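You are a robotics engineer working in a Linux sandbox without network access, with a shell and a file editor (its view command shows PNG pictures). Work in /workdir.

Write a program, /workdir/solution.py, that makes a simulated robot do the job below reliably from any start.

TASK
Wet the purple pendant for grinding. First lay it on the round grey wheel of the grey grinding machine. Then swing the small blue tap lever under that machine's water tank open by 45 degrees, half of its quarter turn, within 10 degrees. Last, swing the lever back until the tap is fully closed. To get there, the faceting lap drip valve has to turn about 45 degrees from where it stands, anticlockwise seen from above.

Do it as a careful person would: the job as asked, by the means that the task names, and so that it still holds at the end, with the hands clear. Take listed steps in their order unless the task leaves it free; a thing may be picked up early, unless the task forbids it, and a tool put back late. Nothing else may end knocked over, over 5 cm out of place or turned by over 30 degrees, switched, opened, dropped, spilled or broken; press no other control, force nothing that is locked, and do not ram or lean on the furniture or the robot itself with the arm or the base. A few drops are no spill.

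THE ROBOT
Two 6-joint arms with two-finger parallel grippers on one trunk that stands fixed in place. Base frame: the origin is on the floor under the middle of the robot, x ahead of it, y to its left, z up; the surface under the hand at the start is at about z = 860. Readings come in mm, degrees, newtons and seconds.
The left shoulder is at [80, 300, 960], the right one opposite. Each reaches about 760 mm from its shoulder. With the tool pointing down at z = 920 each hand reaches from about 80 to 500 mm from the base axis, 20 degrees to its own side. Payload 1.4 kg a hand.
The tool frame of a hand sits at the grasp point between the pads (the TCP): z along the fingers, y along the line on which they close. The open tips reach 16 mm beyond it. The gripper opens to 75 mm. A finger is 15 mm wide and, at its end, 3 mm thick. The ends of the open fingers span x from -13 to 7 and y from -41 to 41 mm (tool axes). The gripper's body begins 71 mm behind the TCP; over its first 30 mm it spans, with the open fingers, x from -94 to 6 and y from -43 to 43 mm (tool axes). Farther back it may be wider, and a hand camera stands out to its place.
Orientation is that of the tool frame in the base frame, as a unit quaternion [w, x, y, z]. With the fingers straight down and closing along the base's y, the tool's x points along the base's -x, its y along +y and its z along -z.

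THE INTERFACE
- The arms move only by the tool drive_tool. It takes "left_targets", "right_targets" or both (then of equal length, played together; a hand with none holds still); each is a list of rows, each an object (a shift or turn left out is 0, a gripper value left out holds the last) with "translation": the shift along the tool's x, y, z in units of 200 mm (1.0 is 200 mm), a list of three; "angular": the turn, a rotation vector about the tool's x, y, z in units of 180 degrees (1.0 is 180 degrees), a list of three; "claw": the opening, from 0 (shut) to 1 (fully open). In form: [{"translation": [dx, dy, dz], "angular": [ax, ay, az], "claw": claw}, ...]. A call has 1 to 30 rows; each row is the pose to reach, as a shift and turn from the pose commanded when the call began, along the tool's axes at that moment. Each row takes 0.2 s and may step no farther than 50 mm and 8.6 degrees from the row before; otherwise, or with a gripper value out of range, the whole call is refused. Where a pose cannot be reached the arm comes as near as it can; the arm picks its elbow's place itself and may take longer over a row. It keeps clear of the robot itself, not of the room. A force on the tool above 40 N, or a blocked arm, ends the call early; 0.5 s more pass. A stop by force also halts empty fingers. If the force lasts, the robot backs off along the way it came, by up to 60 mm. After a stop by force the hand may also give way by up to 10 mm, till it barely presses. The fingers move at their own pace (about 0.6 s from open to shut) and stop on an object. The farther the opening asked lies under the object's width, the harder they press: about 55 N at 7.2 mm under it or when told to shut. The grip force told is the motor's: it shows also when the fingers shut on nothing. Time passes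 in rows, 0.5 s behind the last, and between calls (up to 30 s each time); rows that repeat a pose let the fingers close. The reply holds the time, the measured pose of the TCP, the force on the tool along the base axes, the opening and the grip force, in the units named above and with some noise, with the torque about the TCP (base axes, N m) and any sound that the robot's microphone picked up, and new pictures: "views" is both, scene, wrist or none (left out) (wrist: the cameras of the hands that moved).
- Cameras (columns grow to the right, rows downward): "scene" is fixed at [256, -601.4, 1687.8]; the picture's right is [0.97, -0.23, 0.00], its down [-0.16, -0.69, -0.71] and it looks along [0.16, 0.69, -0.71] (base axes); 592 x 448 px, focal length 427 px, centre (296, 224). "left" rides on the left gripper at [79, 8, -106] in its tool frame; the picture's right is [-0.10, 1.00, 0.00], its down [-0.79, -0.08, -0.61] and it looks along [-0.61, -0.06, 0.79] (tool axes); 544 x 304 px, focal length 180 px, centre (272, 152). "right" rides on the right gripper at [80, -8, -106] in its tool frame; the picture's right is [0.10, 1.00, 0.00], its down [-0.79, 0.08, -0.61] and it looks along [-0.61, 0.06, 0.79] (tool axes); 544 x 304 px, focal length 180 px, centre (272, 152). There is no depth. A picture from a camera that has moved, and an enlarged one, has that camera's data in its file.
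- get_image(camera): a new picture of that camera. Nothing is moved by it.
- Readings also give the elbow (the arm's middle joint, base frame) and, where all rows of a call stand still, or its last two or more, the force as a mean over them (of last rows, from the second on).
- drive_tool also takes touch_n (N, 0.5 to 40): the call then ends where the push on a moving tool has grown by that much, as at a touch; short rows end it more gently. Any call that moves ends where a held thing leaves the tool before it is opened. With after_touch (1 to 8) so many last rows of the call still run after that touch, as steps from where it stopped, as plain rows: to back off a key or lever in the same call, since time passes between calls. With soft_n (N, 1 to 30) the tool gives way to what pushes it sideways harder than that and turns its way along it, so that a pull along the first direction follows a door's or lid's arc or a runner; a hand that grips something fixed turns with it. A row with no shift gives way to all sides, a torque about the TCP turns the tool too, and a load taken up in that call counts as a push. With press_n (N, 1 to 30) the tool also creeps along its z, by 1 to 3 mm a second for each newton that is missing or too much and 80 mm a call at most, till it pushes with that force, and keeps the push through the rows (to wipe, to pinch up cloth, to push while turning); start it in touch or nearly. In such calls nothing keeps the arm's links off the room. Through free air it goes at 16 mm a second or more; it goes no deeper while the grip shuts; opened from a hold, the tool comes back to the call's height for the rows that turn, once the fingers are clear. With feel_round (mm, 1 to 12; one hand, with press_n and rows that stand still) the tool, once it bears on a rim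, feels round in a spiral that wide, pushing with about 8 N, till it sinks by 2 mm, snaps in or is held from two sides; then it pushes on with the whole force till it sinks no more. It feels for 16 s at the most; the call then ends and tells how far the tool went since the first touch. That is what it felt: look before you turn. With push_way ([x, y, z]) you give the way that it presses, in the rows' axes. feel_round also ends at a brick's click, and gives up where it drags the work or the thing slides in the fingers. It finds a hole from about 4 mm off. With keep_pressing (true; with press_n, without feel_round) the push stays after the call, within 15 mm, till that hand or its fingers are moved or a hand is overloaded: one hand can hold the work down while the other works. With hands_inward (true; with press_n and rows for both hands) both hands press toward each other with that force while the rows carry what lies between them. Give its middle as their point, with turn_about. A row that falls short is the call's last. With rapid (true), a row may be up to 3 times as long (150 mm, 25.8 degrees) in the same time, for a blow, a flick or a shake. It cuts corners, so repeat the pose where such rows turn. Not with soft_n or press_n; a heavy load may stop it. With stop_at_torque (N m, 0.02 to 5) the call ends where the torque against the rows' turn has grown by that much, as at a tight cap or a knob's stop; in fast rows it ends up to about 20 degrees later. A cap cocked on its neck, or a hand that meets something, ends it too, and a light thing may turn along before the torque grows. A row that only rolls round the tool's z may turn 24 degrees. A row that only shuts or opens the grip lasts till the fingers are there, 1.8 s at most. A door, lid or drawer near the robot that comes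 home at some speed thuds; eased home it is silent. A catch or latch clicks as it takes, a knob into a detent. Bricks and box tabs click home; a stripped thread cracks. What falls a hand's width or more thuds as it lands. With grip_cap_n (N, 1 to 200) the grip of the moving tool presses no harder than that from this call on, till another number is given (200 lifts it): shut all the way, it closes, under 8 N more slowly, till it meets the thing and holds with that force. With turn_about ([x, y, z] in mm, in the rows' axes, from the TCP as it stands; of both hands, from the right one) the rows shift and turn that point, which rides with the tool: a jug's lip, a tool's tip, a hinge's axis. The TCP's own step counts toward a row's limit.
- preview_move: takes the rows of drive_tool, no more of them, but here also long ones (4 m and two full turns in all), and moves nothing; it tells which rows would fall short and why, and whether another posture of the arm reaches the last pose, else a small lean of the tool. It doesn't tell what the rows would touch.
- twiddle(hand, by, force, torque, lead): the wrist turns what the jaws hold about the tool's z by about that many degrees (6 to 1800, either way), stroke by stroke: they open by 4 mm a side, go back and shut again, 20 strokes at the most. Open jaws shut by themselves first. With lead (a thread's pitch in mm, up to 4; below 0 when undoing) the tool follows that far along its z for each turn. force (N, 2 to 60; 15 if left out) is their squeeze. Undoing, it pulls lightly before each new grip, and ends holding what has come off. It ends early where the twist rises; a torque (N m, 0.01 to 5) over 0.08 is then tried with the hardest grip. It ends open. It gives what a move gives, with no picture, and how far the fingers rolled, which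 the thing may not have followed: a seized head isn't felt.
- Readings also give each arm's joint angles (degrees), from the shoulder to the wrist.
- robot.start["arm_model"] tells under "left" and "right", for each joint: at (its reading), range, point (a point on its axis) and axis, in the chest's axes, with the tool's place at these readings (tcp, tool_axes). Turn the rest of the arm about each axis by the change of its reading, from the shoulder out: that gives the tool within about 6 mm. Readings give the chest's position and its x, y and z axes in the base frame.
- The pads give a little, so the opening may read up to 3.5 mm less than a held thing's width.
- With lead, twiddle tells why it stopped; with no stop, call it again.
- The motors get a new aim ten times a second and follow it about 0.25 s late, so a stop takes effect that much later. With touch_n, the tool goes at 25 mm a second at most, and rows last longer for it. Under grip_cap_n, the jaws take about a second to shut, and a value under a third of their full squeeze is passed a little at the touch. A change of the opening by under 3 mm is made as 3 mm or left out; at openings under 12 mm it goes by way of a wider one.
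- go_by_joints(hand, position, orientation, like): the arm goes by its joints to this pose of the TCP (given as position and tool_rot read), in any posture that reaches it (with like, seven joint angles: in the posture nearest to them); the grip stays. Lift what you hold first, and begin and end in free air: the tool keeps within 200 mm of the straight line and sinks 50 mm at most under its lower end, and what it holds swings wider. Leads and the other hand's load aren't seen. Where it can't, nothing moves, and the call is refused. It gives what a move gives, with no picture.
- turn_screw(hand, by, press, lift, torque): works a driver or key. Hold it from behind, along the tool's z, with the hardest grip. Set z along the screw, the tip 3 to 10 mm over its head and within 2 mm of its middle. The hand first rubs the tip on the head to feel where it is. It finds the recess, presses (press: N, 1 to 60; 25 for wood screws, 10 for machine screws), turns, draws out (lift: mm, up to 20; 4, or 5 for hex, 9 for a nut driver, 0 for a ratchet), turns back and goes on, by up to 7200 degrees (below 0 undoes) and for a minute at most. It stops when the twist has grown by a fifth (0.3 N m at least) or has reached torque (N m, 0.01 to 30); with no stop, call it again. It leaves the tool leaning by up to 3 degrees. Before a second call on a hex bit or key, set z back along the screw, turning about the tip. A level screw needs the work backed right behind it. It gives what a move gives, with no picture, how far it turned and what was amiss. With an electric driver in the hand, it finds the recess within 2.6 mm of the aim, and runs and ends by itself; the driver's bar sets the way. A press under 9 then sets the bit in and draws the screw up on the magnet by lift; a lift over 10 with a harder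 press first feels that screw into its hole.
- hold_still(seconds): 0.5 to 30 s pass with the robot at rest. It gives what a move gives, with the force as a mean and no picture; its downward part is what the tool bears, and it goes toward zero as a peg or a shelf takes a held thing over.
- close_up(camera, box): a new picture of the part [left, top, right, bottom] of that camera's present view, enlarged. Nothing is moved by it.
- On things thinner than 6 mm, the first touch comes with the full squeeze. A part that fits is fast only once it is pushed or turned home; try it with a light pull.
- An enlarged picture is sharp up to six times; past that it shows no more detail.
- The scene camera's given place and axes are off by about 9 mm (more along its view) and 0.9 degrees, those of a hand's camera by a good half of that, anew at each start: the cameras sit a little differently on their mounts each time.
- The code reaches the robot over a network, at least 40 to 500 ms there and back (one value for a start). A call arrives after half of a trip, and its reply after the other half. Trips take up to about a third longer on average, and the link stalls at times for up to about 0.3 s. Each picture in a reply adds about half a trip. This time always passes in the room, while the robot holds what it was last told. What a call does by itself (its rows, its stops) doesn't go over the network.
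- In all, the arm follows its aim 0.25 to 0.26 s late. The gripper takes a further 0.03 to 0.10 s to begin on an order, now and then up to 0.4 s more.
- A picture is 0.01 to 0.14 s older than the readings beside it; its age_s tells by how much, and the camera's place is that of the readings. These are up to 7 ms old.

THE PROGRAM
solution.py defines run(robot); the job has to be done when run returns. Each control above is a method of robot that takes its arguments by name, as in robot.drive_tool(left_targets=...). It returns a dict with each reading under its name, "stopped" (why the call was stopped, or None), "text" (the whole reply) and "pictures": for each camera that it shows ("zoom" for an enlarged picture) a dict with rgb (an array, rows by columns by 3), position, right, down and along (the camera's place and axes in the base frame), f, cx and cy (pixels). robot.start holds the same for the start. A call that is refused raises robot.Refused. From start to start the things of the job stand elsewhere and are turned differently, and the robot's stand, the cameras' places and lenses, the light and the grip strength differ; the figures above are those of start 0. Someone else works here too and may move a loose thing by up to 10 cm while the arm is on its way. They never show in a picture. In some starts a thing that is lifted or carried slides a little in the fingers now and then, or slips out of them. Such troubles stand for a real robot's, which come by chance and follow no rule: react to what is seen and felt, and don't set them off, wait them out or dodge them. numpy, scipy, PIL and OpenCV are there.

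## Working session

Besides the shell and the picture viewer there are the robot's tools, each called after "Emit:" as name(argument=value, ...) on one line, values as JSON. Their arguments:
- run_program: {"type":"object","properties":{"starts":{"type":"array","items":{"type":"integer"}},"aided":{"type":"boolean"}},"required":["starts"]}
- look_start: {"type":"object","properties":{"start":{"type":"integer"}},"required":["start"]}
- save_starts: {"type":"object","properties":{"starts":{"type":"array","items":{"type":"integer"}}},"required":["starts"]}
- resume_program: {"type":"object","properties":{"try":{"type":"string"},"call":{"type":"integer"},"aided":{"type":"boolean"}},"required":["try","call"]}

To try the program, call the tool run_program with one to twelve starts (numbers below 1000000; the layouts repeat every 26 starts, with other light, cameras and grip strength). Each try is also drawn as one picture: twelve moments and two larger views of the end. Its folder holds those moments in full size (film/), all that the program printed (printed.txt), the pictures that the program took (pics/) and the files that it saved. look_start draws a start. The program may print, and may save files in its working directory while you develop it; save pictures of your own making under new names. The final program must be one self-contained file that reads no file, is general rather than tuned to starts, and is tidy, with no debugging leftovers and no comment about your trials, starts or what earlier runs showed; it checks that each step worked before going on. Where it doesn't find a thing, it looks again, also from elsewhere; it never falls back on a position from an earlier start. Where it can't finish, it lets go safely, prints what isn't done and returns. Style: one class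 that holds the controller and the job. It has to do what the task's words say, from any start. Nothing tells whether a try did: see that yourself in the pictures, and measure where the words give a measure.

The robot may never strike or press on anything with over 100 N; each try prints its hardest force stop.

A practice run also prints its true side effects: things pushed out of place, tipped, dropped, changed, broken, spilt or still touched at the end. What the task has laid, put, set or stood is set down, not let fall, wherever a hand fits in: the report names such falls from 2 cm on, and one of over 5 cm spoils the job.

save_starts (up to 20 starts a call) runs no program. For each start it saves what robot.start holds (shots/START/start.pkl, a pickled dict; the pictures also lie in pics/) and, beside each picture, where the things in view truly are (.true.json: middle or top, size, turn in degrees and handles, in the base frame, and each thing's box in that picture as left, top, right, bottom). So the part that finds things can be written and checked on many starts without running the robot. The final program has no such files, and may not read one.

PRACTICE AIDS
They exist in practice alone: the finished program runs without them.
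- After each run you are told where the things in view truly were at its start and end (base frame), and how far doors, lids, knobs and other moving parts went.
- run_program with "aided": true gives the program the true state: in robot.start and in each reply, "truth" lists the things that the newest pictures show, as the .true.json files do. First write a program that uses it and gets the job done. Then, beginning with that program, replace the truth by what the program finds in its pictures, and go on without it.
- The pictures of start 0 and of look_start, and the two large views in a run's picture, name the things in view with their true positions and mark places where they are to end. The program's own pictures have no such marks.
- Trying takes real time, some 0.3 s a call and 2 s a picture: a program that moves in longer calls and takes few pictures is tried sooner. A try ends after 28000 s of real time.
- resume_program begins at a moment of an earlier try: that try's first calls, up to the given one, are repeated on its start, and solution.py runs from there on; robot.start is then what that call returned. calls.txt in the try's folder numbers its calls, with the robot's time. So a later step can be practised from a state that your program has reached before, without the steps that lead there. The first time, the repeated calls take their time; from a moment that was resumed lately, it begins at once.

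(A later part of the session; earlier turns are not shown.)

```bash
cd /workdir && cat job.py; cat mk.sh; cat dev.py; cat sum.py
```

```text
class PendantJob:
    """Arm control, looking, and the three steps of the job."""

    def __init__(self, robot):
        self.robot = robot
        self.state = robot.start
        self.chains = {hand: arm_chain(robot.start, hand) for hand in SIDE}
        self.twist = {hand: np.eye(3) for hand in SIDE}        # takes a hand's read axes to its true ones
        self.aim = {hand: self.pose(hand) for hand in SIDE}    # the pose last commanded
        self.lags = {hand: np.outer([-1, 1], USUAL_LAGS) for hand in SIDE}  # turning down and turning up
        self.shift = {hand: np.zeros(3) for hand in SIDE}      # from the scene camera's places to a hand's
        self.eyes = {}                # hand: its camera's place and axes in the tool frame, as calibrated
        self.scene_lift = 0.0         # correction of the scene camera's height
        self.parked = set()
        self.wheel = None             # middle of the wheel's top, as the scene camera has it
        self.yaw = None               # of the machine
        self.sticks = []
        self.holder = None            # the hand that holds the pendant
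        self.rest = None              # a pose in which that hand can set it down
        self.undone = [LAY, OPEN, CLOSE]

    # Arms

    def pose(self, hand):
        w, x, y, z = self.state[f"{hand}_tool_rot"]
        return np.array(self.state[f"{hand}_position"]), self.twist[hand] @ Rotation.from_quat([x, y, z, w]).as_matrix()

    def level_by(self, hand, centre, turn):
        """Correct the hand's axes by the seen pose of a thing that lies level. Returns that pose, corrected."""
        position, fix = self.pose(hand)[0], levelled(turn[:, 2]).T
        self.twist[hand] = fix @ self.twist[hand]
        return position + fix @ (centre - position), fix @ turn

    def gap(self, hand):
        return self.state[f"{hand}_finger_gap"]

    def force(self, hand):
        return np.array(self.state[f"{hand}_force"])

    def shoulder(self, hand):
        return self.chains[hand]["point"][0]

    def joints(self, hand, position, axes):
        """Joint angles for a pose in the hand's true axes."""
        read = np.delete(self.state[f"{hand}_joint angles"], 2)
        return inverse(self.chains[hand], position, self.twist[hand].T @ axes, read)[0]

    def can_reach(self, hand, position, axes):
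        """Whether the arm gets to this pose with its elbow still bent and no joint near its end."""
        chain, margins = self.chains[hand], (np.array([5, 5, 22, 5, 5, 5]), 5)
        return inverse(chain, position, self.twist[hand].T @ axes, np.array([chain["at"][0], 40, 70, 20, 90, 0]), margins)[1]

    def drive(self, hand, waypoints, gap=None, pace=30.0):
        """Take the command through poses in read axes, easing in and out. Returns why the robot stopped, or None."""
        path = [self.aim[hand]]
        for position, axes in waypoints:
            origin, frame = path[-1]
            shift, turn = position - origin, rotation_vector(frame.T @ axes)
            count = int(np.ceil(max(np.linalg.norm(shift) / pace, np.linalg.norm(turn) / 5.3, 1)))
            shares = (1 - np.cos(np.pi * np.arange(1, count + 1) / count)) / 2
            path += [(origin + share * shift, frame @ rotation(share * turn)) for share in shares]
        path = path[1:] + path[-1:]
        self.parked.discard(hand)
        for first in range(0, len(path), MOST_ROWS):
            (origin, frame), poses = self.aim[hand], path[first:first + MOST_ROWS]
            rows = [{"translation": (frame.T @ (position - origin) / 200).tolist(),
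                     "angular": (rotation_vector(frame.T @ axes) / 180).tolist()} for position, axes in poses]
            if gap is not None:
                rows[0]["claw"] = gap / FULL_GAP
            self.state = self.robot.drive_tool(**{f"{hand}_targets": rows})
            if self.state["stopped"]:
                position, axes = self.pose(hand)
                self.aim[hand] = position, self.twist[hand].T @ axes
                return self.state["stopped"]
            self.aim[hand] = poses[-1]
        return None

    def move(self, hand, position, axes=None, gap=None, pace=30.0, touching=False):
        """Go in a straight line. Returns why the robot stopped early, or None.

        Friction makes each joint lag behind its command. The lags are learnt in free air and added in advance.
        """
        chain, lags = self.chains[hand], self.lags[hand]
        here, now = self.pose(hand)
        start, goal = self.joints(hand, here, now), self.joints(hand, position, now if axes is None else axes)
        ways = np.array([goal < start - 0.05, goal > start + 0.05])
        lag = np.select(ways, lags, lags.mean(0))
        stopped = self.drive(hand, [forward(chain, angles + lag)[:2] for angles in (start, goal)], gap, pace)
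        if not stopped and not touching:
            jacobian = np.radians(forward(chain, goal)[2])
            weight = jacobian @ jacobian.T
            more = np.linalg.solve(weight + 9 * np.eye(6), weight @ (goal - self.joints(hand, *self.pose(hand))))
            lags[:] = np.clip(lags + 0.6 * ways * more, -3, 3)
        return stopped

    def settle(self, hand, position, axes, within, pace=15.0):
        """Move through free air, then make up for what is left over."""
        for _ in range(4):
            stopped = self.move(hand, position, axes, pace=pace)
            if stopped or np.linalg.norm(position - self.pose(hand)[0]) < within:
                break
        return stopped

    def nudge(self, hand, shift):
        """Shift the command, whatever the hand does: against a thing, that changes the push on it."""
        position, axes = self.aim[hand]
        return self.drive(hand, [(position + shift, axes)], pace=10.0)

    def touch_down(self, hand, position, axes):
        """Come down on a surface a little above this pose, till the hand follows no farther."""
        stopped = self.move(hand, position, axes, pace=5.0, touching=True)
        for _ in range(2):
            height = self.pose(hand)[0][2]
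            stopped = stopped or self.nudge(hand, -3 * UP)
            if stopped or height - self.pose(hand)[0][2] < 1:
                break
        return stopped

    def set_gap(self, hand, gap):
        self.state = self.robot.drive_tool(**{f"{hand}_targets": [{"claw": gap / FULL_GAP}] * 4})

    def rise(self, hand, z=TRAVEL_Z, pace=30.0):
        here = self.pose(hand)[0]
        return self.move(hand, np.append(here[:2], z), pace=pace) if here[2] < z - 10 else None

    def park(self, hand, swing=35.0):
        """Fold the arm back, out of the way of the other one and of the scene camera."""
        azimuth = SIDE[hand] * swing
        place = np.append((self.shoulder(hand) + yawed(azimuth) @ [290, 0, 0])[:2], TRAVEL_Z + 20)
        self.rise(hand)
        self.move(hand, place, attitude(azimuth, PICK_TILT))
        self.parked.add(hand)

    def clearance(self, position, axes, gap, floor, behind=-20.0):
        """Least distance of the hand (from so far behind its TCP) from all that is known to rise above the floor."""
        points = hand_envelope(gap)
        points = (position + points[points[:, 2] < -behind] @ axes.T - self.wheel * [1, 1, 0]) @ yawed(self.yaw)
        sticks = [(*((stick - self.wheel) @ yawed(self.yaw))[:2], 0, 0, 15, BENCH_Z, STICK_Z) for stick in self.sticks]
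        return min(block_distance(points, block).min() for block in [*MACHINE_BLOCKS, *sticks] if block[-1] > floor + 5)

    # Cameras

    def corrected(self, camera, picture):
        if camera == "scene":
            return {**picture, "position": picture["position"] + UP * self.scene_lift}
        position, axes = self.pose(camera)
        place, view = self.eyes[camera]
        return {**picture, "position": position + axes @ place, **dict(zip(("right", "down", "along"), (axes @ view).T))}

    def whole_view(self, camera):
        return self.corrected(camera, self.robot.get_image(camera=camera)["pictures"][camera])

    def close_view(self, camera, point, radius):
        """A picture enlarged so that it just shows this radius round the point."""
        view = self.corrected(camera, self.robot.start["pictures"][camera])
        size = np.array(view["rgb"].shape[1::-1])
        half = size / 2 * np.clip(2 * radius * view["f"] / max(depth_of(view, point), 1) / size[1], 1 / 6, 1)
        middle = np.clip(project(view, point), half, size - half)
        box = np.round([*(middle - half), *(middle + half)]).astype(int).tolist()
        return self.corrected(camera, self.robot.close_up(camera=camera, box=box)["pictures"]["zoom"])

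    def calibrate(self, hand):
        """Find out where the hand's camera sits relative to the fingers, trying several backgrounds."""
        if hand in self.eyes:
            return
        height, width = self.robot.start["pictures"][hand]["rgb"].shape[:2]
        box = [width // 2 - 90, height // 2 - 50, width // 2 + 90, height // 2 + 50]
        home, axes = self.pose(hand)
        fits = []
        for swing, nod in ((0, 0), (0, 15), (0, -15), (15, 8), (-15, -25)):
            if fits:
                self.move(hand, home, yawed(swing) @ axes @ rotation([0, nod, 0]))
            picture = self.robot.close_up(camera=hand, box=box)["pictures"]["zoom"]
            position, turn, share = fit_fingers(picture, *self.pose(hand), self.gap(hand))
            fits.append((share, turn.T @ (picture["position"] - position), turn.T @ camera_axes(picture)))
            if share > 0.8:
                break
        share, *eye = max(fits, key=lambda fit: fit[0])
        if share < 0.55:
            raise RuntimeError(f"the {hand} camera doesn't show its fingers clearly")
        self.eyes[hand] = eye

    def measure(self, camera, colour, shape, guess, turns, spread, slack, radius=34.0):
        """Pose of a coloured solid within the slack of the guess, or None if its outline isn't seen well enough."""
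        centre = guess
        for _ in range(2):
            picture = self.close_view(camera, centre, radius)
            depth = max(depth_of(picture, centre), 60)
            masks = solid_masks(picture, colour, picture["f"] / depth)
            fits = [fit_solid(picture, mask, shape, depth, turns, spread) for mask in masks]
            fits = [fit for fit in fits if fit and np.linalg.norm(fit[0] - guess) < slack]
            if not fits:
                return None
            centre, turn, share = max(fits, key=lambda fit: fit[2])
            off_middle = project(picture, centre) - np.array(picture["rgb"].shape[1::-1]) / 2
            if share > 0.8 or np.linalg.norm(off_middle) < 40:
                break
        return (centre, turn) if share > 0.4 else None

    def measure_pendant(self, camera, guess, slack, turn=None, lean=6.0):
        turns = [yawed(yaw) for yaw in (0, 15, 30)] if turn is None else [turn]
        spread = (30, 30, 5 if camera == "scene" else 30, lean, lean, 30)
        return self.measure(camera, PURPLE, PENDANT_SHAPE, guess, turns, spread, slack)

    def floor_under(self, point):
        local = (point - self.wheel) @ yawed(self.yaw)
        if np.hypot(*local[:2]) < PAN_RADIUS:
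            return WHEEL_Z
        return DECK_Z if (np.abs(local[:2] - DECK[:2]) < DECK[2:4]).all() else BENCH_Z

    def spot_pendant(self, picture):
        """Rough place of the largest purple patch that is within reach and not too big for the pendant."""
        for area, pixel, _ in blobs(picture, PURPLE, 12):
            for floor in (WHEEL_Z, DECK_Z, BENCH_Z):
                place = at_height(picture, pixel, floor + PENDANT_HALF_HEIGHT)
                if self.floor_under(place) >= floor:
                    break
            size = area * (depth_of(picture, place) / picture["f"]) ** 2
            if 80 < size < 2600 and place[0] > 0 and min(np.linalg.norm(place - self.shoulder(hand)) for hand in SIDE) < 750:
                return place
        return None

    def note_sticks(self, picture):
        """Note the dop sticks, which would topple at a touch, by their red and blue wax tips."""
        for area, pixel, _ in blobs(picture, RED) + blobs(picture, BLUE):
            tip = at_height(picture, pixel, STICK_Z - 8)
            fresh = all(np.linalg.norm(tip - stick) > 12 for stick in self.sticks)
            small = 40 < area * (depth_of(picture, tip) / picture["f"]) ** 2 < 450
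            if fresh and small and self.floor_under(tip) == BENCH_Z and np.linalg.norm(tip - self.wheel) < 500:
                self.sticks.append(tip)

    def scene_views(self):
        """Pictures of the scene, with the arms moved to other places in between."""
        yield self.whole_view("scene")
        for swing in (35.0, 0.0, 60.0):
            for hand in SIDE:
                self.park(hand, swing)
            yield self.whole_view("scene")

    def survey(self):
        """Lift the hands off the bench and find the machine and what stands round it."""
        for hand in SIDE:
            here, axes = self.pose(hand)
            self.rise(hand, BENCH_Z + 115)
            self.move(hand, np.append(here[:2], TRAVEL_Z + 20), attitude(heading(-axes[:, 0]), PICK_TILT))
        self.park("right")
        for picture in self.scene_views():
            spotted = spot_machine(picture)
            if not spotted:
                continue
            wheel, yaw = spotted
            wheel, _, share = fit_wheel(self.close_view("scene", wheel, 115), wheel, 20, (30, 30, 10, 0.7, 0.7, 0.7))
            lever = self.measure("scene", BLUE, LEVER_SHAPE, wheel + yawed(yaw) @ (LEVER_AT - UP * WHEEL_Z), [yawed(yaw)],
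                                 (20, 20, 0.5, 0.5, 0.5, 20), 60)
            if share > 0.6 and lever:
                self.scene_lift = WHEEL_Z - wheel[2]
                self.wheel = wheel + UP * self.scene_lift
                self.yaw = wrapped(heading(lever[0] - wheel) - heading(LEVER_AT))
                self.note_sticks(self.corrected("scene", self.robot.start["pictures"]["scene"]))
                return
        raise RuntimeError("the grinding machine isn't in view")

    def find_pendant(self):
        """Place and yaw of the pendant by the scene camera or, failing that, by a hand's."""
        for picture in self.scene_views():
            self.note_sticks(picture)
            place = self.spot_pendant(picture)
            found = None if place is None else self.measure_pendant("scene", place, 60, lean=1.0)
            if found:
                return found[0], heading(found[1][:, 0])
        for hand in SIDE:
            self.make_ready(hand)
            for azimuth in SIDE[hand] * np.array([-35, 10]):
                place = np.append((self.shoulder(hand) + yawed(azimuth) @ [320, 0, 0])[:2], TRAVEL_Z + 60)
                self.move(hand, place, attitude(azimuth, 25))
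                found = self.sight_pendant(hand)
                if found:
                    return found[0], heading(found[1][:, 0])
        raise RuntimeError("the purple pendant isn't in view")
< truncated lines 282-441 >
...PENDANT_SHAPE @ turn.T, TIP]) - centre) @ axes[2])
            position = self.shift[hand] + self.before_wheel(azimuth, LAY_RADIUS, up - lowest) - axes @ centre
            if up > 1:
                stopped = self.settle(hand, position, axes, 4 + up / 6)
            else:
                stopped = self.move(hand, position, axes, pace=5, touching=True)
            if stopped or not self.holds(hand):
                return False
            if up > 20:
                self.measure_wheel(hand, 12, 2.0)
        return True

    def lies_on_wheel(self, hand):
        self.measure_wheel(hand, 24, 3.0)
        found = self.sight_pendant(hand)
        if not found:
            return False
        offset = found[0] - self.wheel - self.shift[hand]
        return np.hypot(*offset[:2]) < WHEEL_RADIUS - 15 and abs(offset[2] - PENDANT_HALF_HEIGHT) < 6

    def lay_pendant(self):
        for _ in range(8):
            if self.pick_up() and self.lay_down():
                return
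            self.let_go()
        raise RuntimeError("the pendant didn't get onto the wheel")

    # The tap

    def plan_push(self, pivot):
        """Hand and tool axes for pushing the lever: the fingers a little from the left, their camera beside them."""
        for tilt in range(70, 89, 3):
            for hand in SIDE:
                for swing in (-12, -16, -20):
                    axes = attitude(self.yaw + swing, tilt, 90)
                    farthest = pivot + self.shift[hand] + yawed(self.yaw) @ [25, -10, 10] - axes @ TIP
                    if self.can_reach(hand, farthest, axes):
                        return hand, axes
        raise RuntimeError("no hand reaches the tap lever")

    def measure_lever(self, hand, slack, lean=0.7):
        """Update the lever's pivot and angle from the hand's camera. Returns its axes, or None if it isn't seen."""
        turns = [self.tap_axes @ yawed(self.angle + more) for more in (0, -15, 15)]
        for radius in (32.0, 70.0):
            found = self.measure(hand, BLUE, LEVER_SHAPE, self.pivot, turns, (40, 40, 40, lean, lean, 30), slack, radius)
            if found:
                self.pivot = found[0]
                self.angle = wrapped(heading(self.tap_axes.T @ found[1][:, 0]), 180)
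                return found[1]
        return None

    def tip_at_tap(self, hand, point=TIP):
        """Where a point of the hand is, in the frame of the closed lever."""
        position, axes = self.pose(hand)
        return self.tap_axes.T @ (position + axes @ point - self.pivot)

    def tip_to(self, hand, local, within, point=TIP, pace=15.0):
        """Take a point of the hand to a place given in the frame of the closed lever."""
        position = self.pivot + self.tap_axes @ local - self.push_axes @ point
        return self.settle(hand, position, self.push_axes, within, pace)

    def look_at_lever(self, hand, local, slack, lean=0.7):
        """Measure the lever from this place or, failing that, from others a little farther back. Returns its axes."""
        for aside in ((0, 0, 0), (-12, -15, 8), (-25, 12, -6)):
            stopped = self.tip_to(hand, np.add(local, aside), -local[0] / 8, pace=25)
            turn = None if stopped else self.measure_lever(hand, slack, lean)
            if turn is not None:
                return turn
        raise RuntimeError("the hand's camera doesn't show the tap lever")

    def face_tap(self, hand):
        """Bring the shut fingers in front of the lever and take its present angle as closed."""
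        self.tap_axes, self.angle = yawed(self.yaw), 0.0
        self.move(hand, self.pivot + self.tap_axes @ [-210, 25, 30], self.push_axes, 0.0)
        for local, slack in (((-105, 0, 15), 80), ((-55, -3, 5), 35), (LOOK_AT_TAP, 20), (LOOK_AT_TAP, 15)):
            turn = self.look_at_lever(hand, local, slack, 4.0)
            self.pivot, self.tap_axes = self.level_by(hand, self.pivot, turn)
            self.angle = 0.0

    def hold_on_lever(self, opening):
        """How the hand bears on the lever at its present angle: the hand's point, its place, the way to push.

        To open, the fingers' corner pushes the far end's face. To close, their flat end takes the near end's corner.
        """
        if opening:
            return TIP, yawed(self.angle) @ [-LEVER_SIZE[0] / 2 - 1, -PUSH_RADIUS, 0], self.angle - 8
        return END_FACE, yawed(self.angle) @ [-2, 17, 0] + [-4, 0, 0], 0.3 * self.angle - 5

    def approach_lever(self, hand, opening):
        """Bring the fingers to just before the end that is to be pushed. False if that went wrong.

        The last stretch is a single move forward, so that the joints' friction is taken up the way the push goes.
        """
        point, place, _ = self.hold_on_lever(opening)
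        if self.tip_to(hand, (LOOK_AT_TAP[0], place[1], 0), 5.0, point):
            return False
        for short, within in ((14, 4.0), (3.5, np.inf)):
            if self.tip_to(hand, place - [short, 0, 0], within, point) or self.measure_lever(hand, 12) is None:
                return False
        return True

    def push_lever(self, hand, goal, opening):
        """Push the lever towards the goal in short steps that the camera checks. True if it came up against its stop.

        The arm is stiff only along its length, so the fingers would skid off a slanting face. The command
        therefore leads them sideways, in step with the force.
        """
        radial = heading(self.tap_axes.T @ (self.pivot - self.shoulder(hand)))
        frame = self.tap_axes @ yawed(radial)
        slack, idle = self.aim[hand][0] - self.pose(hand)[0], self.force(hand) @ frame[:, 0]
        lead, push, stalls = np.zeros(3), 0.0, 0
        for _ in range(45):
            left = goal - self.angle if opening else self.angle - goal
            point, place, way = self.hold_on_lever(opening)
            miss = yawed(-radial) @ (place - self.tip_at_tap(hand, point))
            skid = (yawed(radial - self.angle * opening) @ miss)[1]
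            astray = max(abs(skid), abs(miss[2])) > 8
            if stalls > 1 or (goal > 0 and left < 4.5) or astray or np.linalg.norm(self.force(hand)) > 36:
                break
            push = max(idle - self.force(hand) @ frame[:, 0], 0.8 * push)
            slant = np.radians(np.clip(way - radial + 5 * skid, -10, 45))
            step = np.clip([0, min(push * np.tan(slant) / SIDE_STIFFNESS, 45), 0] + 0.7 * miss - lead, -8, 8)
            step[0] = np.clip(0.09 * left, 0.8 if goal > 0 else 1.5, 2.0)
            angle = self.angle
            if self.nudge(hand, frame @ step):
                return False
            lead = (self.aim[hand][0] - self.pose(hand)[0] - slack) @ frame
            if self.measure_lever(hand, 7) is None:
                break
            stalls = stalls + 1 if not opening and angle - 0.7 < self.angle < 5 and push > 3 else 0
        self.nudge(hand, -frame @ (lead * [0.6, 1, 1]))
        return stalls > 1

    def swing_lever(self, hand, goal):
        """One go at the lever, and a clear look at it afterwards. True if it came up against its stop."""
        opening = goal > max(self.angle, 0)
        at_stop = self.approach_lever(hand, opening) and self.push_lever(hand, goal, opening)
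        away = self.shoulder(hand) - self.pivot
        self.move(hand, self.pose(hand)[0] + 12 * yawed(heading(away))[:, 0], pace=8, touching=True)
        self.tip_to(hand, (LOOK_AT_TAP[0], self.tip_at_tap(hand)[1], 3), 7.0)
        self.look_at_lever(hand, LOOK_AT_TAP, 20)
        return at_stop

    def open_tap(self, hand):
        for _ in range(5):
            self.swing_lever(hand, OPEN_ANGLE)
            if -6 < self.angle - OPEN_ANGLE < 8:
                self.state = self.robot.hold_still(seconds=2.0)
                return True
        return False

    def close_tap(self, hand):
        """The tap is closed once the lever has been felt at its stop and is seen where it stood at first."""
        stops = 0
        for _ in range(5):
            stops += self.swing_lever(hand, 0.0)
            if self.angle < 1 + 1.5 * stops:
                return True
        return False

    def work_tap(self):
        """Open the tap and close it. It is closed again even where it couldn't be opened far enough."""
        pivot = self.wheel + yawed(self.yaw) @ (LEVER_AT - UP * WHEEL_Z)
        hand, self.push_axes = self.plan_push(pivot)
        self.pivot = pivot + self.shift[hand]
        self.make_ready(hand)
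        try:
            self.face_tap(hand)
            if self.open_tap(hand):
                self.undone.remove(OPEN)
            if self.close_tap(hand):
                self.undone.remove(CLOSE)
        finally:
            self.move(hand, self.pose(hand)[0] + yawed(self.yaw) @ [-150, 20, 20], touching=True)
            self.park(hand, 0.0)
        if self.undone:
            raise RuntimeError("the tap lever didn't come to where it should")

    # The job

    def run(self):
        try:
            self.survey()
            for _ in range(2):
                self.lay_pendant()
                self.undone.remove(LAY)
                self.work_tap()
                self.undone = [LAY, OPEN, CLOSE]
                if np.linalg.norm((self.find_pendant()[0] - self.wheel)[:2]) < WHEEL_RADIUS - 10:
                    return
            raise RuntimeError("the pendant doesn't stay on the wheel")
        except (RuntimeError, self.robot.Refused) as trouble:
            print(f"Stopped: {trouble}. Not done: {'; '.join(self.undone)}.")
            self.let_go()


def run(robot):
    PendantJob(robot).run()
#!/bin/bash
# mk.sh [final] ; hook.py optional
cd /workdir
if [ "$1" = final ]; then cat core.py job.py > solution.py; else
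{ cat core.py job.py; echo; echo "DEV_TRACE=[n for n in 'survey find_pendant plan_pick plan_laying close_in pick_up lay_down lies_on_wheel measure_wheel plan_push measure_lever measure_pendant swing_lever face_tap approach_lever lower'.split() if hasattr(PendantJob,n)]"; echo "def DEV_HOOK(job): pass"; [ -n "$1" ] && cat $1; cat dev.py; } > solution.py; fi
python3 -c "import solution"


import pickle, traceback, sys
np.set_printoptions(suppress=True, precision=1, linewidth=200)
LOG = []; TXT = []; MOV = []
def say(*a): TXT.append(' '.join(str(x) for x in a))
def _fmt(r):
    if isinstance(r, tuple): return '(' + ', '.join(_fmt(x) for x in r) + ')'
    if isinstance(r, np.ndarray) and r.shape == (3, 3): return 'R' + str(Rotation.from_matrix(r).as_euler('xyz', degrees=True))
    if isinstance(r, (float, np.floating)): return '%.2f' % r
    return str(r)
def _wrapf(name):
    f = globals()[name]
    def g(*a, **k):
        r = f(*a, **k); say('      ', name, 'pic', len(LOG) - 1, _fmt(r)); return r
    globals()[name] = g
for _n in ('fit_solid', 'fit_wheel', 'fit_fingers', 'spot_machine'): _wrapf(_n)
class Spy:
    def __init__(s, robot): s.r = robot; s.start = robot.start; s.Refused = robot.Refused; s.n = 0; s.job = None; s.truth = {}; s.target = None
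    def __getattr__(s, name):
        f = getattr(s.r, name)
        def g(**k):
            r = f(**k); s.n += 1
            for t in r.get('truth') or []:
                if 'valve' in t['name']: s.truth['valve'] = t['now']
            for c, p in (r.get('pictures') or {}).items():
                cam = k.get('camera', c)
                q = s.job.corrected(cam, p) if cam == 'scene' or cam in s.job.eyes else p
                LOG.append(dict(tag=f'{cam} c{s.n}', pic={**q, 'rgb': None}, call=s.n, cam=cam, truth=r.get('truth'), state={a: b for a, b in s.job.state.items() if a not in ('pictures', 'truth', 'arm_model')}))
            if name == 'drive_tool':
                h = 'left' if 'left_targets' in k else 'right'
                MOV.append((h, k[h + '_targets'][-1], {a: b for a, b in r.items() if a.startswith(h)}))
                extra = [l for l in r['text'].split('\n') if not l.startswith(('left_', 'right_', 'chest', 'time_s', 'left joints', 'right joints', 'truth'))]
                say('  c%d t%.1f' % (s.n, r['time_s']), h[0], 'd', np.array(k[h + '_targets'][-1].get('translation', [0, 0, 0.])) @ s.job.aim[h][1].T * 200, 'at', np.array(r[h + '_position']), 'err', (np.array(r[h + '_position']) - s.target if s.target is not None else '[]'), 'F', r[h + '_force'], 'gap', r[h + '_finger_gap'], 'el', r[h + '_joint angles'][3], r['stopped'] or '', extra or '')
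            return r
        return g
def _wrapm(name):
    f = getattr(PendantJob, name)
    def g(self, *a, **k):
        r = f(self, *a, **k)
        more = ''
        if name == 'measure_lever': more = ('' if r is not None else 'NOT SEEN ') + 'angle %.1f true %s tip %s' % (self.angle, self.robot.truth.get('valve'), self.tip_at_tap(a[0])); r0 = None
        elif name == 'measure_pendant' and r and a[0] != 'scene':
            p, R = self.pose(a[0]); more = 'centre-tip %s' % ((r[0] - p - R @ TIP) @ levelled(r[1][:, 2]) @ yawed(heading(-R[:, 0]))); r0 = None
        elif name == 'survey': more = '%s yaw %.1f lift %.1f sticks %s' % (self.wheel, self.yaw, self.scene_lift, self.sticks); r0 = None
        else: r0 = r
        say('#', name, _fmt(r0) if r0 is not None else '', more); return r
    setattr(PendantJob, name, g)
for _n in DEV_TRACE: _wrapm(_n)
_mv = PendantJob.move
def _move(self, hand, position, *a, **k):
    self.robot.target = position
    r = _mv(self, hand, position, *a, **k); self.robot.target = None
    return r
PendantJob.move = _move
def run(robot):
    spy = Spy(robot); job = PendantJob(spy); spy.job = job
    try:
        DEV_HOOK(job)
        job.run()
    except Exception:
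        traceback.print_exc(file=sys.stdout)
    finally:
        open('dev.txt', 'w').write('\n'.join(TXT) + '\n'); pickle.dump(LOG, open('log.pkl', 'wb')); pickle.dump((robot.start['arm_model'], {a: b for a, b in robot.start.items() if a.startswith(('left', 'right', 'chest'))}, MOV), open('mov.pkl', 'wb'))
# compact summary of dev runs
import sys,re,glob,numpy as np
for run in sys.argv[1:]:
    t=open(run+'/dev.txt').read()
    picks=re.findall(r'# plan_pick \((\w)\w+, ([-\d.]+), ([\d.]+)',t)
    ci=''.join(x[0] for x in re.findall(r'# close_in (\w+)',t)); pu=''.join(x[0] for x in re.findall(r'# pick_up (\w+)',t)); ld=''.join(x[0] for x in re.findall(r'# lay_down (\w+)',t))
    ff=re.findall(r'fit_fingers.*, ([\d.]+)\)',t); fw=re.findall(r'fit_wheel.*, ([\d.]+)\)',t)
    op=t.split('# approach_lever')[1].split('# swing_lever')[0] if '# approach_lever' in t else ''
    seq=[float(x) for x in re.findall(r'true ([-\d.]+)',op)]; est=re.findall(r'angle ([-\d.]+)',op)
    F=[np.linalg.norm(eval(x)) for x in re.findall(r'F (\[.*?\])',t)]
    print(run.split('/')[-1],[(a,int(float(b)),int(float(c))) for a,b,c in picks],'ci',ci,'pu',pu,'ld',ld,'ff',','.join(ff),'fw',','.join(fw),'swings',t.count('# swing_lever'),'unseen',t.count('NOT SEEN'),'stops',t.count('stopped in'),'Fmax %.0f'%max(F))
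    print('      open',[x for x in seq if x>1.5],'est',est[-1:] ,'tip',re.findall(r'tip \[(.*?)\]',op)[-2:-1])
```

```bash
cd /workdir && sed -n 278,445p job.py
```

```text
                found = self.sight_pendant(hand)
                if found:
                    return found[0], heading(found[1][:, 0])
        raise RuntimeError("the purple pendant isn't in view")

    def sight_pendant(self, hand):
        place = self.spot_pendant(self.whole_view(hand))
        return None if place is None else self.measure_pendant(hand, place, 80)

    def make_ready(self, hand):
        for other in SIDE:
            if other != hand and other not in self.parked:
                self.park(other)
        self.rise(hand)
        if self.gap(hand) < FULL_GAP - 2:
            self.set_gap(hand, FULL_GAP)
        self.calibrate(hand)

    # The pendant

    def plan_laying(self, hand, wheel):
        """Azimuth and tilt for setting the pendant down: as steep as the reach allows, the camera clear of the machine."""
        radial = heading(wheel - self.shoulder(hand))
        options = []
        for swing in (0, -10, 10, -20, 20):
            for tilt in np.arange(PICK_TILT, 63, 2.5):
                axes = attitude(radial + swing, tilt)
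                offset = yawed(radial + swing) @ [-LAY_RADIUS, 0, 0] - axes @ TIP
                if self.can_reach(hand, wheel + offset + UP * 25, axes):
                    room = self.clearance(self.wheel + offset, axes, 55, BENCH_Z, behind=50)
                    options.append((min(room, 15) - 0.4 * tilt - 0.1 * abs(swing), radial + swing, tilt))
                    break
        return max(options)[1:] if options else None

    def plan_pick(self, place, yaw):
        """Hand, azimuth and tilt that take the pendant by two flat sides with the most room round the hand."""
        floor = self.floor_under(place)
        options = []
        for hand in SIDE:
            if not self.plan_laying(hand, self.wheel):
                continue
            radial = heading(place - self.shoulder(hand))
            for step in range(32):
                azimuth = yaw + 22.5 + step * 11.25
                swing, skew = abs(wrapped(azimuth - radial)), abs(wrapped(step * 11.25, 45))
                for tilt in np.arange(PICK_TILT, 49 if floor == BENCH_Z else 59, 3) if swing < 50 else ():
                    axes = attitude(azimuth, tilt)
                    path = [place + yawed(azimuth) @ [-back, 0, up - PENDANT_HALF_HEIGHT] - axes @ TIP
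                            for back, up in ((0, 0), (4, 20), (25, 55), (45, 95))]
                    if self.can_reach(hand, path[0], axes) and self.can_reach(hand, path[2], axes):
                        room = min(self.clearance(position, axes, PICK_GAP, floor) for position in path)
                        merit = min(room, 30) + min(room, 10) - 0.25 * swing - 0.7 * skew + 5 * SIDE[hand]
                        options.append((merit, hand, wrapped(azimuth), tilt))
                        break
        if not options:
            raise RuntimeError("no hand reaches both the pendant and the wheel")
        return max(options)[1:]

    def close_in(self, hand, place, azimuth, tilt):
        """Bring the open fingers down round the pendant, looking on the way. False if it is lost or was moved."""
        axes = attitude(azimuth, tilt)
        for back in (90, 70, 50, 30):
            hover = np.append((place + yawed(azimuth) @ [-back, 0, 0])[:2], TRAVEL_Z)
            if self.can_reach(hand, hover, axes):
                break
        self.move(hand, hover, axes, PICK_GAP)
        again = self.spot_pendant(self.whole_view("scene"))
        if again is not None and np.linalg.norm((again - place)[:2]) > 20:
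            return False
        found = self.sight_pendant(hand)
        if not found or np.linalg.norm(found[0] - place) > 75:
            return False
        for back, up, slack in ((25, 55, 30), (4, 22, 15), (0, 7, 8), (0, -1, 6)):
            centre, turn = self.level_by(hand, *found)
            if up > 10:
                skew = wrapped(heading(turn[:, 0]) + 22.5 - azimuth, 45)
                axes = attitude(azimuth + (skew if abs(skew) < 9 else 0), tilt)
            position = centre + yawed(azimuth) @ [-back, 0, up - PENDANT_HALF_HEIGHT] - axes @ TIP
            if self.settle(hand, position, axes, 3 + up / 6) if up > 0 else self.touch_down(hand, position, axes):
                return False
            found = self.measure_pendant(hand, centre, slack, turn)
            if not found:
                return False
        self.shift[hand] = found[0] - place
        return True

    def holds(self, hand):
        return 1.4 * PENDANT_RADIUS < self.gap(hand) < 2.2 * PENDANT_RADIUS

    def pick_up(self):
        """One attempt to get the pendant into a hand."""
        place, yaw = self.find_pendant()
        hand, azimuth, tilt = self.plan_pick(place, yaw)
        self.make_ready(hand)
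        if self.close_in(hand, place, azimuth, tilt):
            self.rest = self.pose(hand)
            self.set_gap(hand, 0)
            if self.holds(hand):
                self.holder = hand
                if not self.move(hand, self.pose(hand)[0] + UP * 25, pace=10) and self.holds(hand):
                    return True
        self.let_go()
        self.rise(hand)
        return False

    def let_go(self):
        """Set the pendant back where it was taken, if a hand still has it, and open that hand."""
        hand, self.holder = self.holder, None
        if hand is None:
            return
        if self.holds(hand):
            position, axes = self.rest
            if np.linalg.norm((position - self.pose(hand)[0])[:2]) > 15:
                self.rise(hand)
                self.move(hand, np.append(position[:2], TRAVEL_Z), axes, pace=20)
            self.settle(hand, position, axes, 3.0)
        self.set_gap(hand, PICK_GAP)
        self.rise(hand)

    def measure_wheel(self, hand, reach, lean):
        """Middle of the wheel's top by the hand's camera, or None."""
        guess = self.wheel + self.shift[hand]
        picture = self.close_view(hand, guess, 70 + reach / 3)
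        centre, turn, share = fit_wheel(picture, guess, reach, (40, 40, 40, lean, lean, 0.1))
        if share < 0.6:
            return None
        self.shift[hand] = self.level_by(hand, centre, turn)[0] - self.wheel
        return self.wheel + self.shift[hand]

    def before_wheel(self, azimuth, back=170.0, up=110.0):
        return self.wheel + yawed(azimuth) @ [-back, 0, up]

    def lay_down(self):
        """Carry the pendant to the wheel and set it down there. False if it slipped or doesn't lie on the wheel."""
        hand = self.holder
        azimuth, tilt = self.plan_laying(hand, self.wheel)
        if self.rise(hand, pace=20):
            return False
        for back, up, reach in ((170, 110, 36), (150, 135, 54), (200, 150, 45)):
            if self.move(hand, self.before_wheel(azimuth, back, up), attitude(azimuth, tilt), pace=20):
                return False
            wheel = self.measure_wheel(hand, reach, 5.0)
            if wheel is not None:
                break
        else:
            raise RuntimeError("the hand's camera doesn't show the wheel clearly")
        azimuth, tilt = self.plan_laying(hand, wheel) or (azimuth, tilt)
        if not self.lower(hand, azimuth, attitude(azimuth, tilt)):
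            return False
        self.holder = None
        self.set_gap(hand, self.gap(hand) + 16)
        self.move(hand, self.pose(hand)[0] + yawed(azimuth) @ [-12, 0, 40], pace=15)
        self.move(hand, self.before_wheel(azimuth), gap=FULL_GAP, pace=20)
        return self.lies_on_wheel(hand)

    def lower(self, hand, azimuth, axes):
        """Bring the pendant, as it now sits in the fingers, down to the wheel without a push that would spin it."""
        centre, turn = TIP + attitude(0, PICK_TILT).T @ UP * PENDANT_HALF_HEIGHT, attitude(-22.5, PICK_TILT).T
        for up in (28, 9, 0.5):
            position, now = self.pose(hand)
            found = self.measure_pendant(hand, position + now @ centre, 25, now @ turn, 20.0)
            if found:
                centre, turn = now.T @ (found[0] - position), now.T @ found[1]
            lowest = min((np.vstack([centre + PENDANT_SHAPE @ turn.T, TIP]) - centre) @ axes[2])
            position = self.shift[hand] + self.before_wheel(azimuth, LAY_RADIUS, up - lowest) - axes @ centre
            if up > 1:
                stopped = self.settle(hand, position, axes, 4 + up / 6)
            else:
```

```bash
cd /workdir && ls runs | tail -20; python3 sum.py runs/014_* runs/015_*; cat op.sh tr.sh
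```

```text
012_start23
013_start10
014_start1
014_start19
014_start22
014_start38
014_start44
014_start8
015_start100
015_start101
015_start102
015_start103
015_start104
015_start106
015_start107
015_start108
015_start109
015_start111
015_start113
015_start115
014_start1 [('l', 5, 45)] ci T pu T ld T ff 0.86 fw 1.00,1.00,0.88,1.00 swings 2 unseen 0 stops 0 Fmax 18
      open [2.7, 8.9, 18.6, 35.8, 42.4, 42.5] est ['43.9'] tip ['  6.  -15.1  -1.1']
014_start19 [('l', -47, 45), ('l', -9, 45)] ci FT pu FT ld T ff 0.81 fw 1.00,1.00,0.86,1.00 swings 2 unseen 0 stops 0 Fmax 20
      open [2.9, 14.7, 19.7, 41.4, 49.2, 50.0] est ['48.9'] tip [' 10.4 -17.2   0.5']
014_start22 [('l', -14, 45)] ci T pu T ld T ff 0.89 fw 1.00,1.00,0.90,1.00 swings 2 unseen 0 stops 0 Fmax 22
      open [2.4, 8.0, 15.8, 26.6, 37.1, 49.1, 49.1] est ['48.6'] tip ['  7.4 -14.9  -1. ']
014_start38 [('l', -1, 45), ('l', -2, 45)] ci FT pu FT ld T ff 0.70,0.77,0.83 fw 1.00,1.00,0.90,1.00 swings 3 unseen 0 stops 0 Fmax 17
      open [4.2, 12.6, 33.0, 43.0, 48.0, 49.9] est ['49.6'] tip ['  9.7 -17.   -0.4']
014_start44 [('l', -18, 45)] ci T pu T ld T ff 0.73,0.66,0.81 fw 1.00,1.00,0.79,1.00 swings 2 unseen 0 stops 0 Fmax 26
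      open [4.8, 12.4, 21.7, 33.3, 45.3, 45.7] est ['45.3'] tip ['  6.3 -14.7   1.1']
014_start8 [('l', -34, 45)] ci T pu T ld T ff 0.85 fw 0.98,1.00,0.88,1.00 swings 2 unseen 0 stops 0 Fmax 24
      open [3.5, 12.4, 22.4, 49.6, 49.8] est ['49.2'] tip ['  9.7 -16.7   0.7']
015_start100 [('l', -13, 45)] ci T pu T ld T ff 0.82 fw 0.99,1.00,0.93,1.00 swings 3 unseen 0 stops 0 Fmax 17
      open [6.6, 11.6, 21.6, 34.4, 42.9, 43.2] est ['43.0'] tip ['  5.4 -14.3   0.8']
015_start101 [('l', -66, 45), ('l', -16, 45)] ci FT pu FT ld T ff 0.86 fw 1.00,1.00,0.86,1.00 swings 2 unseen 0 stops 0 Fmax 19
      open [12.9, 22.0, 29.2, 46.2, 46.3] est ['45.7'] tip ['  6.6 -15.    1. ']
015_start102 [('l', -30, 45)] ci T pu T ld T ff 0.82 fw 1.00,1.00,0.88,1.00 swings 2 unseen 0 stops 0 Fmax 19
      open [3.3, 8.2, 18.6, 36.0, 40.6, 43.0, 43.4] est ['42.7'] tip ['  6.7 -16.3   0.3']
015_start103 [('l', -2, 45)] ci T pu T ld T ff 0.62,0.59,0.61,0.60,0.66 fw 1.00,1.00,0.88,1.00 swings 4 unseen 0 stops 0 Fmax 22
      open [10.2, 17.0, 30.1, 51.8, 53.8] est ['53.7'] tip [' 10.2 -15.6  -0.7']
015_start104 [('l', -38, 45)] ci T pu T ld T ff 0.80,0.81 fw 0.89,1.00,0.87,1.00 swings 2 unseen 0 stops 0 Fmax 20
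      open [9.9, 17.6, 30.4, 39.7, 46.4, 47.0] est ['47.0'] tip ['  7.3 -14.9  -0.2']
015_start106 [('l', -64, 45)] ci T pu T ld T ff 0.71,0.73,0.86 fw 0.96,1.00,0.91,1.00 swings 2 unseen 0 stops 0 Fmax 20
      open [2.6, 8.4, 18.2, 32.1, 44.8, 45.3] est ['44.4'] tip ['  7.3 -16.1   0.8']
015_start107 [('l', 0, 45), ('l', -26, 45)] ci TT pu TT ld FT ff 0.88 fw 1.00,1.00,0.81,0.62,1.00,0.76,1.00 swings 2 unseen 0 stops 0 Fmax 21
      open [5.1, 13.4, 27.9, 45.8, 46.0] est ['45.3'] tip ['  7.3 -15.4   1.9']
015_start108 [('l', 6, 45)] ci T pu T ld T ff 0.83 fw 1.00,1.00,0.94,1.00 swings 2 unseen 0 stops 0 Fmax 20
      open [5.7, 13.4, 25.2, 35.2, 38.4, 41.3, 41.3] est ['41.2'] tip ['  6.7 -16.8   0.9']
015_start109 [('l', -74, 45), ('r', 17, 51)] ci TT pu TT ld FT ff 0.69,0.78,0.86,0.88 fw 1.00,1.00,0.82,0.14,1.00,0.77,1.00 swings 2 unseen 0 stops 0 Fmax 21
      open [9.2, 26.9, 38.9, 40.9, 41.3] est ['41.1'] tip ['  6.7 -16.7   1.2']
015_start111 [('l', -24, 45)] ci T pu T ld T ff 0.79,0.81 fw 1.00,0.97,0.88,1.00 swings 2 unseen 0 stops 0 Fmax 19
      open [10.2, 15.5, 24.4, 38.2, 42.1, 42.2] est ['43.2'] tip ['  4.7 -14.3  -0.3']
015_start113 [('l', -51, 45)] ci T pu T ld T ff 0.92 fw 0.98,1.00,0.89,1.00 swings 3 unseen 0 stops 0 Fmax 19
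      open [6.2, 13.3, 23.1, 38.6, 43.6, 43.7] est ['44.3'] tip ['  4.7 -13.    1.3']
015_start115 [('l', -18, 45), ('l', -15, 45)] ci FT pu FT ld T ff 0.81 fw 1.00,1.00,0.89,1.00 swings 2 unseen 0 stops 0 Fmax 21
      open [6.2, 10.6, 18.8, 32.2, 48.6, 48.6] est ['48.1'] tip ['  7.4 -14.8   2.2']
#!/bin/bash
# opening part only
sed -n '/# approach_lever/,/# swing_lever/p' $1/dev.txt | sed '/# swing_lever/q' | grep -E '^  c|measure_lever' | sed -E 's/ +/ /g; s/ gap [0-9.]+//; s/ at \[[^]]*\]//; s/ el [0-9.]+//; s/# measure_lever/  >/; s/ t[0-9.]+ [lr] d//; s/angle //; s/\[ /[/g; s/ err \[\]//; s/,//g' | awk '/^  >/{printf "%s",$0;next}{printf "\n%s",$0}' | grep '>'
#!/bin/bash
grep -v 'fit_solid\|let_go\|plan_laying' $1/dev.txt | sed -E 's/ +/ /g; s/ el [0-9.]+//; s/ at \[[^]]*\]//; s/# measure_(lever|pendant)/  >/; s/ t[0-9.]+ [lr] d//; s/angle //; s/\[ /[/g; s/ err \[\]//; s/gap /g/; s/,//g' | awk '/^  >/{printf "%s",$0;next}{printf "\n%s",$0}'; echo
```

```bash
cd /workdir && for r in 015_start103 014_start8 014_start19 015_start115; do echo == $r; ./op.sh runs/$r; done
```

```text
== 015_start103
 c67 [1.3 1.9 0.1] F [-5.9 -1.1 -0.9]   > 0.7 true 0.0 tip [-6.5 -14.8 -0.6]
 c69 [1.1 2.3 0.1] F [-8.9 -2.9 -1.0]   > 1.3 true 0.5 tip [-5.6 -14.9 -0.2]
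 c71 [-0.9 6.8 0. ] F [-10.2 -6.0 -1.3]   > 1.3 true 0.5 tip [-5.5 -15. -0.2]
 c73 [-0.5 5.8 -0.1] F [-10.4 -7.8 0.1]   > 1.5 true 0.5 tip [-5.5 -15. -0.2]
 c75 [0.8 3. -0.1] F [-12.1 -8.2 -0.2]   > 1.5 true 0.6 tip [-5.5 -15. -0.2]
 c77 [0.4 4. 0.1] F [-11.0 -8.2 -0.1]   > 2.0 true 1.3 tip [-5.3 -15. -0.2]
 c79 [2.1 0.2 -0. ] F [-9.3 -8.5 1.9]   > 10.5 true 10.2 tip [-3. -15.6 -0.3]
 c81 [0.3 4.2 0.2] F [-11.2 -9.3 1.1]   > 17.4 true 17.0 tip [-1.3 -15.8 -0.3]
 c83 [-1.5 8.1 0. ] F [-11.8 -10.1 1.1]   > 30.2 true 30.1 tip [2.1 -15.6 -0.3]
 c85 [-2.1 7.8 -0. ] F [-9.8 -8.4 -0.2]   > 51.7 true 51.8 tip [10.2 -15.6 -0.7]
 c90 [-9. 11.1 0.7] err [0.4 -0.8 -1.5] F [5.8 0.5 0.7]   > 53.7 true 53.8 tip [-34.9 -0. 1. ]
== 014_start8
 c58 [1.8 -0.8 1.4] F [-6.7 2.1 -1.5]   > 0.1 true 0.0 tip [-7.6 -12.2 0.9]
 c60 [2. -0.2 1. ] F [-7.2 4.5 -1.9]   > 0.3 true 0.0 tip [-5.9 -13. 1.1]
 c62 [2.4 0.8 -0.1] F [-4.8 2.1 0.5]   > 0.9 true 0.6 tip [-5.1 -13.3 1.2]
 c64 [1.9 -0.5 0.2] F [-10.5 4.0 -1.2]   > 0.9 true 0.6 tip [-5.1 -13.3 1.2]
 c66 [3.2 3.5 -0.1] F [-7.9 0.9 0.9]   > 0.9 true 0.6 tip [-5. -13.4 1.1]
 c68 [1.7 -1.2 0.3] F [-15.2 4.1 -0.2]   > 0.9 true 0.7 tip [-5. -13.4 1.1]
 c70 [4.1 6.3 -0.1] F [-16.8 3.8 -1.1]   > 1.0 true 0.7 tip [-5. -13.4 1.1]
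 c72 [2.7 1.9 -0.2] F [-14.8 1.7 1.5]   > 3.6 true 3.5 tip [-4.5 -13.6 1.1]
 c74 [1.7 -1.2 0.5] F [-17.6 2.8 -0.2]   > 12.4 true 12.4 tip [-2.5 -14.1 1.1]
 c76 [4.3 7. -0.4] F [-16.8 3.3 -0.2]   > 22.0 true 22.4 tip [-0.5 -14.2 1.2]
 c78 [4.3 7. 0.3] F [-2.8 -3.3 2.4]   > 49.1 true 49.6 tip [9.7 -16.7 0.7]
 c83 [0. 16. 2.8] err [-0.3 0.4 -2.3] F [5.7 -2.8 1.1]   > 49.2 true 49.8 tip [-35. -1.1 0.3]
== 014_start19
 c69 [2. -0.3 0.5] F [-7.3 3.5 -1.5]   > 0.1 true 0.0 tip [-7.2 -13.2 0.6]
 c71 [2.4 0.9 0.3] F [-10.6 4.8 -2.1]   > 0.1 true 0.3 tip [-5.6 -12.9 0.7]
 c73 [2.8 2.2 -0.1] F [-9.5 2.8 -1.1]   > 0.4 true 0.3 tip [-5.6 -12.9 0.7]
 c75 [1.8 -1.1 0.1] F [-12.3 4.0 -1.7]   > 0.2 true 0.4 tip [-5.6 -12.9 0.7]
 c77 [2.4 1.1 -0. ] F [-13.3 3.0 -0.8]   > 0.4 true 0.4 tip [-5.5 -12.9 0.7]
 c79 [2.2 0.3 -0.1] F [-15.3 4.2 -0.7]   > 0.5 true 0.5 tip [-5.4 -13. 0.7]
 c81 [2.6 1.7 0. ] F [-17.5 4.2 -0.3]   > 0.5 true 0.6 tip [-5.3 -13. 0.6]
 c83 [2.5 1.4 -0.2] F [-16.5 3.1 0.9]   > 2.7 true 2.9 tip [-4.9 -13.2 0.6]
 c85 [2.2 0.3 0.1] F [-16.3 4.0 0.8]   > 14.2 true 14.7 tip [-2.2 -13.9 0.6]
 c87 [4.3 7. 0.1] F [-17.4 2.8 0.1]   > 19.0 true 19.7 tip [-1.2 -14. 0.6]
 c89 [4.3 7. -0.1] F [-13.9 2.2 1.2]   > 40.6 true 41.4 tip [5.8 -16.1 1. ]
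 c91 [3.2 7.4 0.6] F [-12.8 -0.8 0.1]   > 47.1 true 49.2 tip [10.4 -17.2 0.5]
 c96 [1.4 17. 1.1] err [-0.5 -1. -0.6] F [5.9 -2.7 0.3]   > 48.9 true 50.0 tip [-34.8 0.1 0.7]
== 015_start115
 c69 [1.9 -0.6 1.4] F [-6.3 0.6 -1.4]   > 0.1 true 0.0 tip [-6.9 -13.1 1. ]
 c71 [2. -0. 1.] F [-7.4 2.6 -0.8]   > 0.5 true 0.4 tip [-5.8 -13.4 2.6]
 c73 [2. -0.1 0.4] F [-8.7 1.6 -0.9]   > 0.5 true 0.4 tip [-5.7 -13.5 2.5]
 c75 [2. -0.2 0. ] F [-11.4 2.1 -1.7]   > 0.4 true 0.5 tip [-5.7 -13.5 2.6]
 c77 [2. -0.3 -0. ] F [-13.8 1.9 -0.4]   > 0.5 true 0.5 tip [-5.6 -13.5 2.6]
 c79 [2. -0.1 -0. ] F [-15.6 2.4 0.4]   > 0.6 true 0.6 tip [-5.5 -13.5 2.6]
 c81 [2. -0.3 -0.2] F [-15.1 2.1 -0.3]   > 0.5 true 0.7 tip [-5.6 -13.5 2.6]
 c83 [1.9 -0.8 -0. ] F [-17.1 2.6 0.2]   > 5.9 true 6.2 tip [-4.3 -13.9 2.6]
 c85 [2.8 4.6 -0.3] F [-16.7 2.1 0.8]   > 10.2 true 10.6 tip [-3.4 -14.1 2.6]
 c87 [2.6 3.5 0.2] F [-17.4 0.8 0.4]   > 18.4 true 18.8 tip [-1.3 -14.6 2.5]
 c89 [3.3 7.6 0.2] F [-17.2 0.2 -0.3]   > 31.6 true 32.2 tip [2. -14.5 2.5]
 c91 [2.5 7.7 0.1] F [-12.3 -1.0 0.9]   > 47.3 true 48.6 tip [7.4 -14.8 2.2]
 c96 [1.6 16.1 1.3] err [-0.2 -0.7 -1.3] F [3.2 -1.5 -0.2]   > 48.1 true 48.6 tip [-34.2 0.1 0.1]
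```

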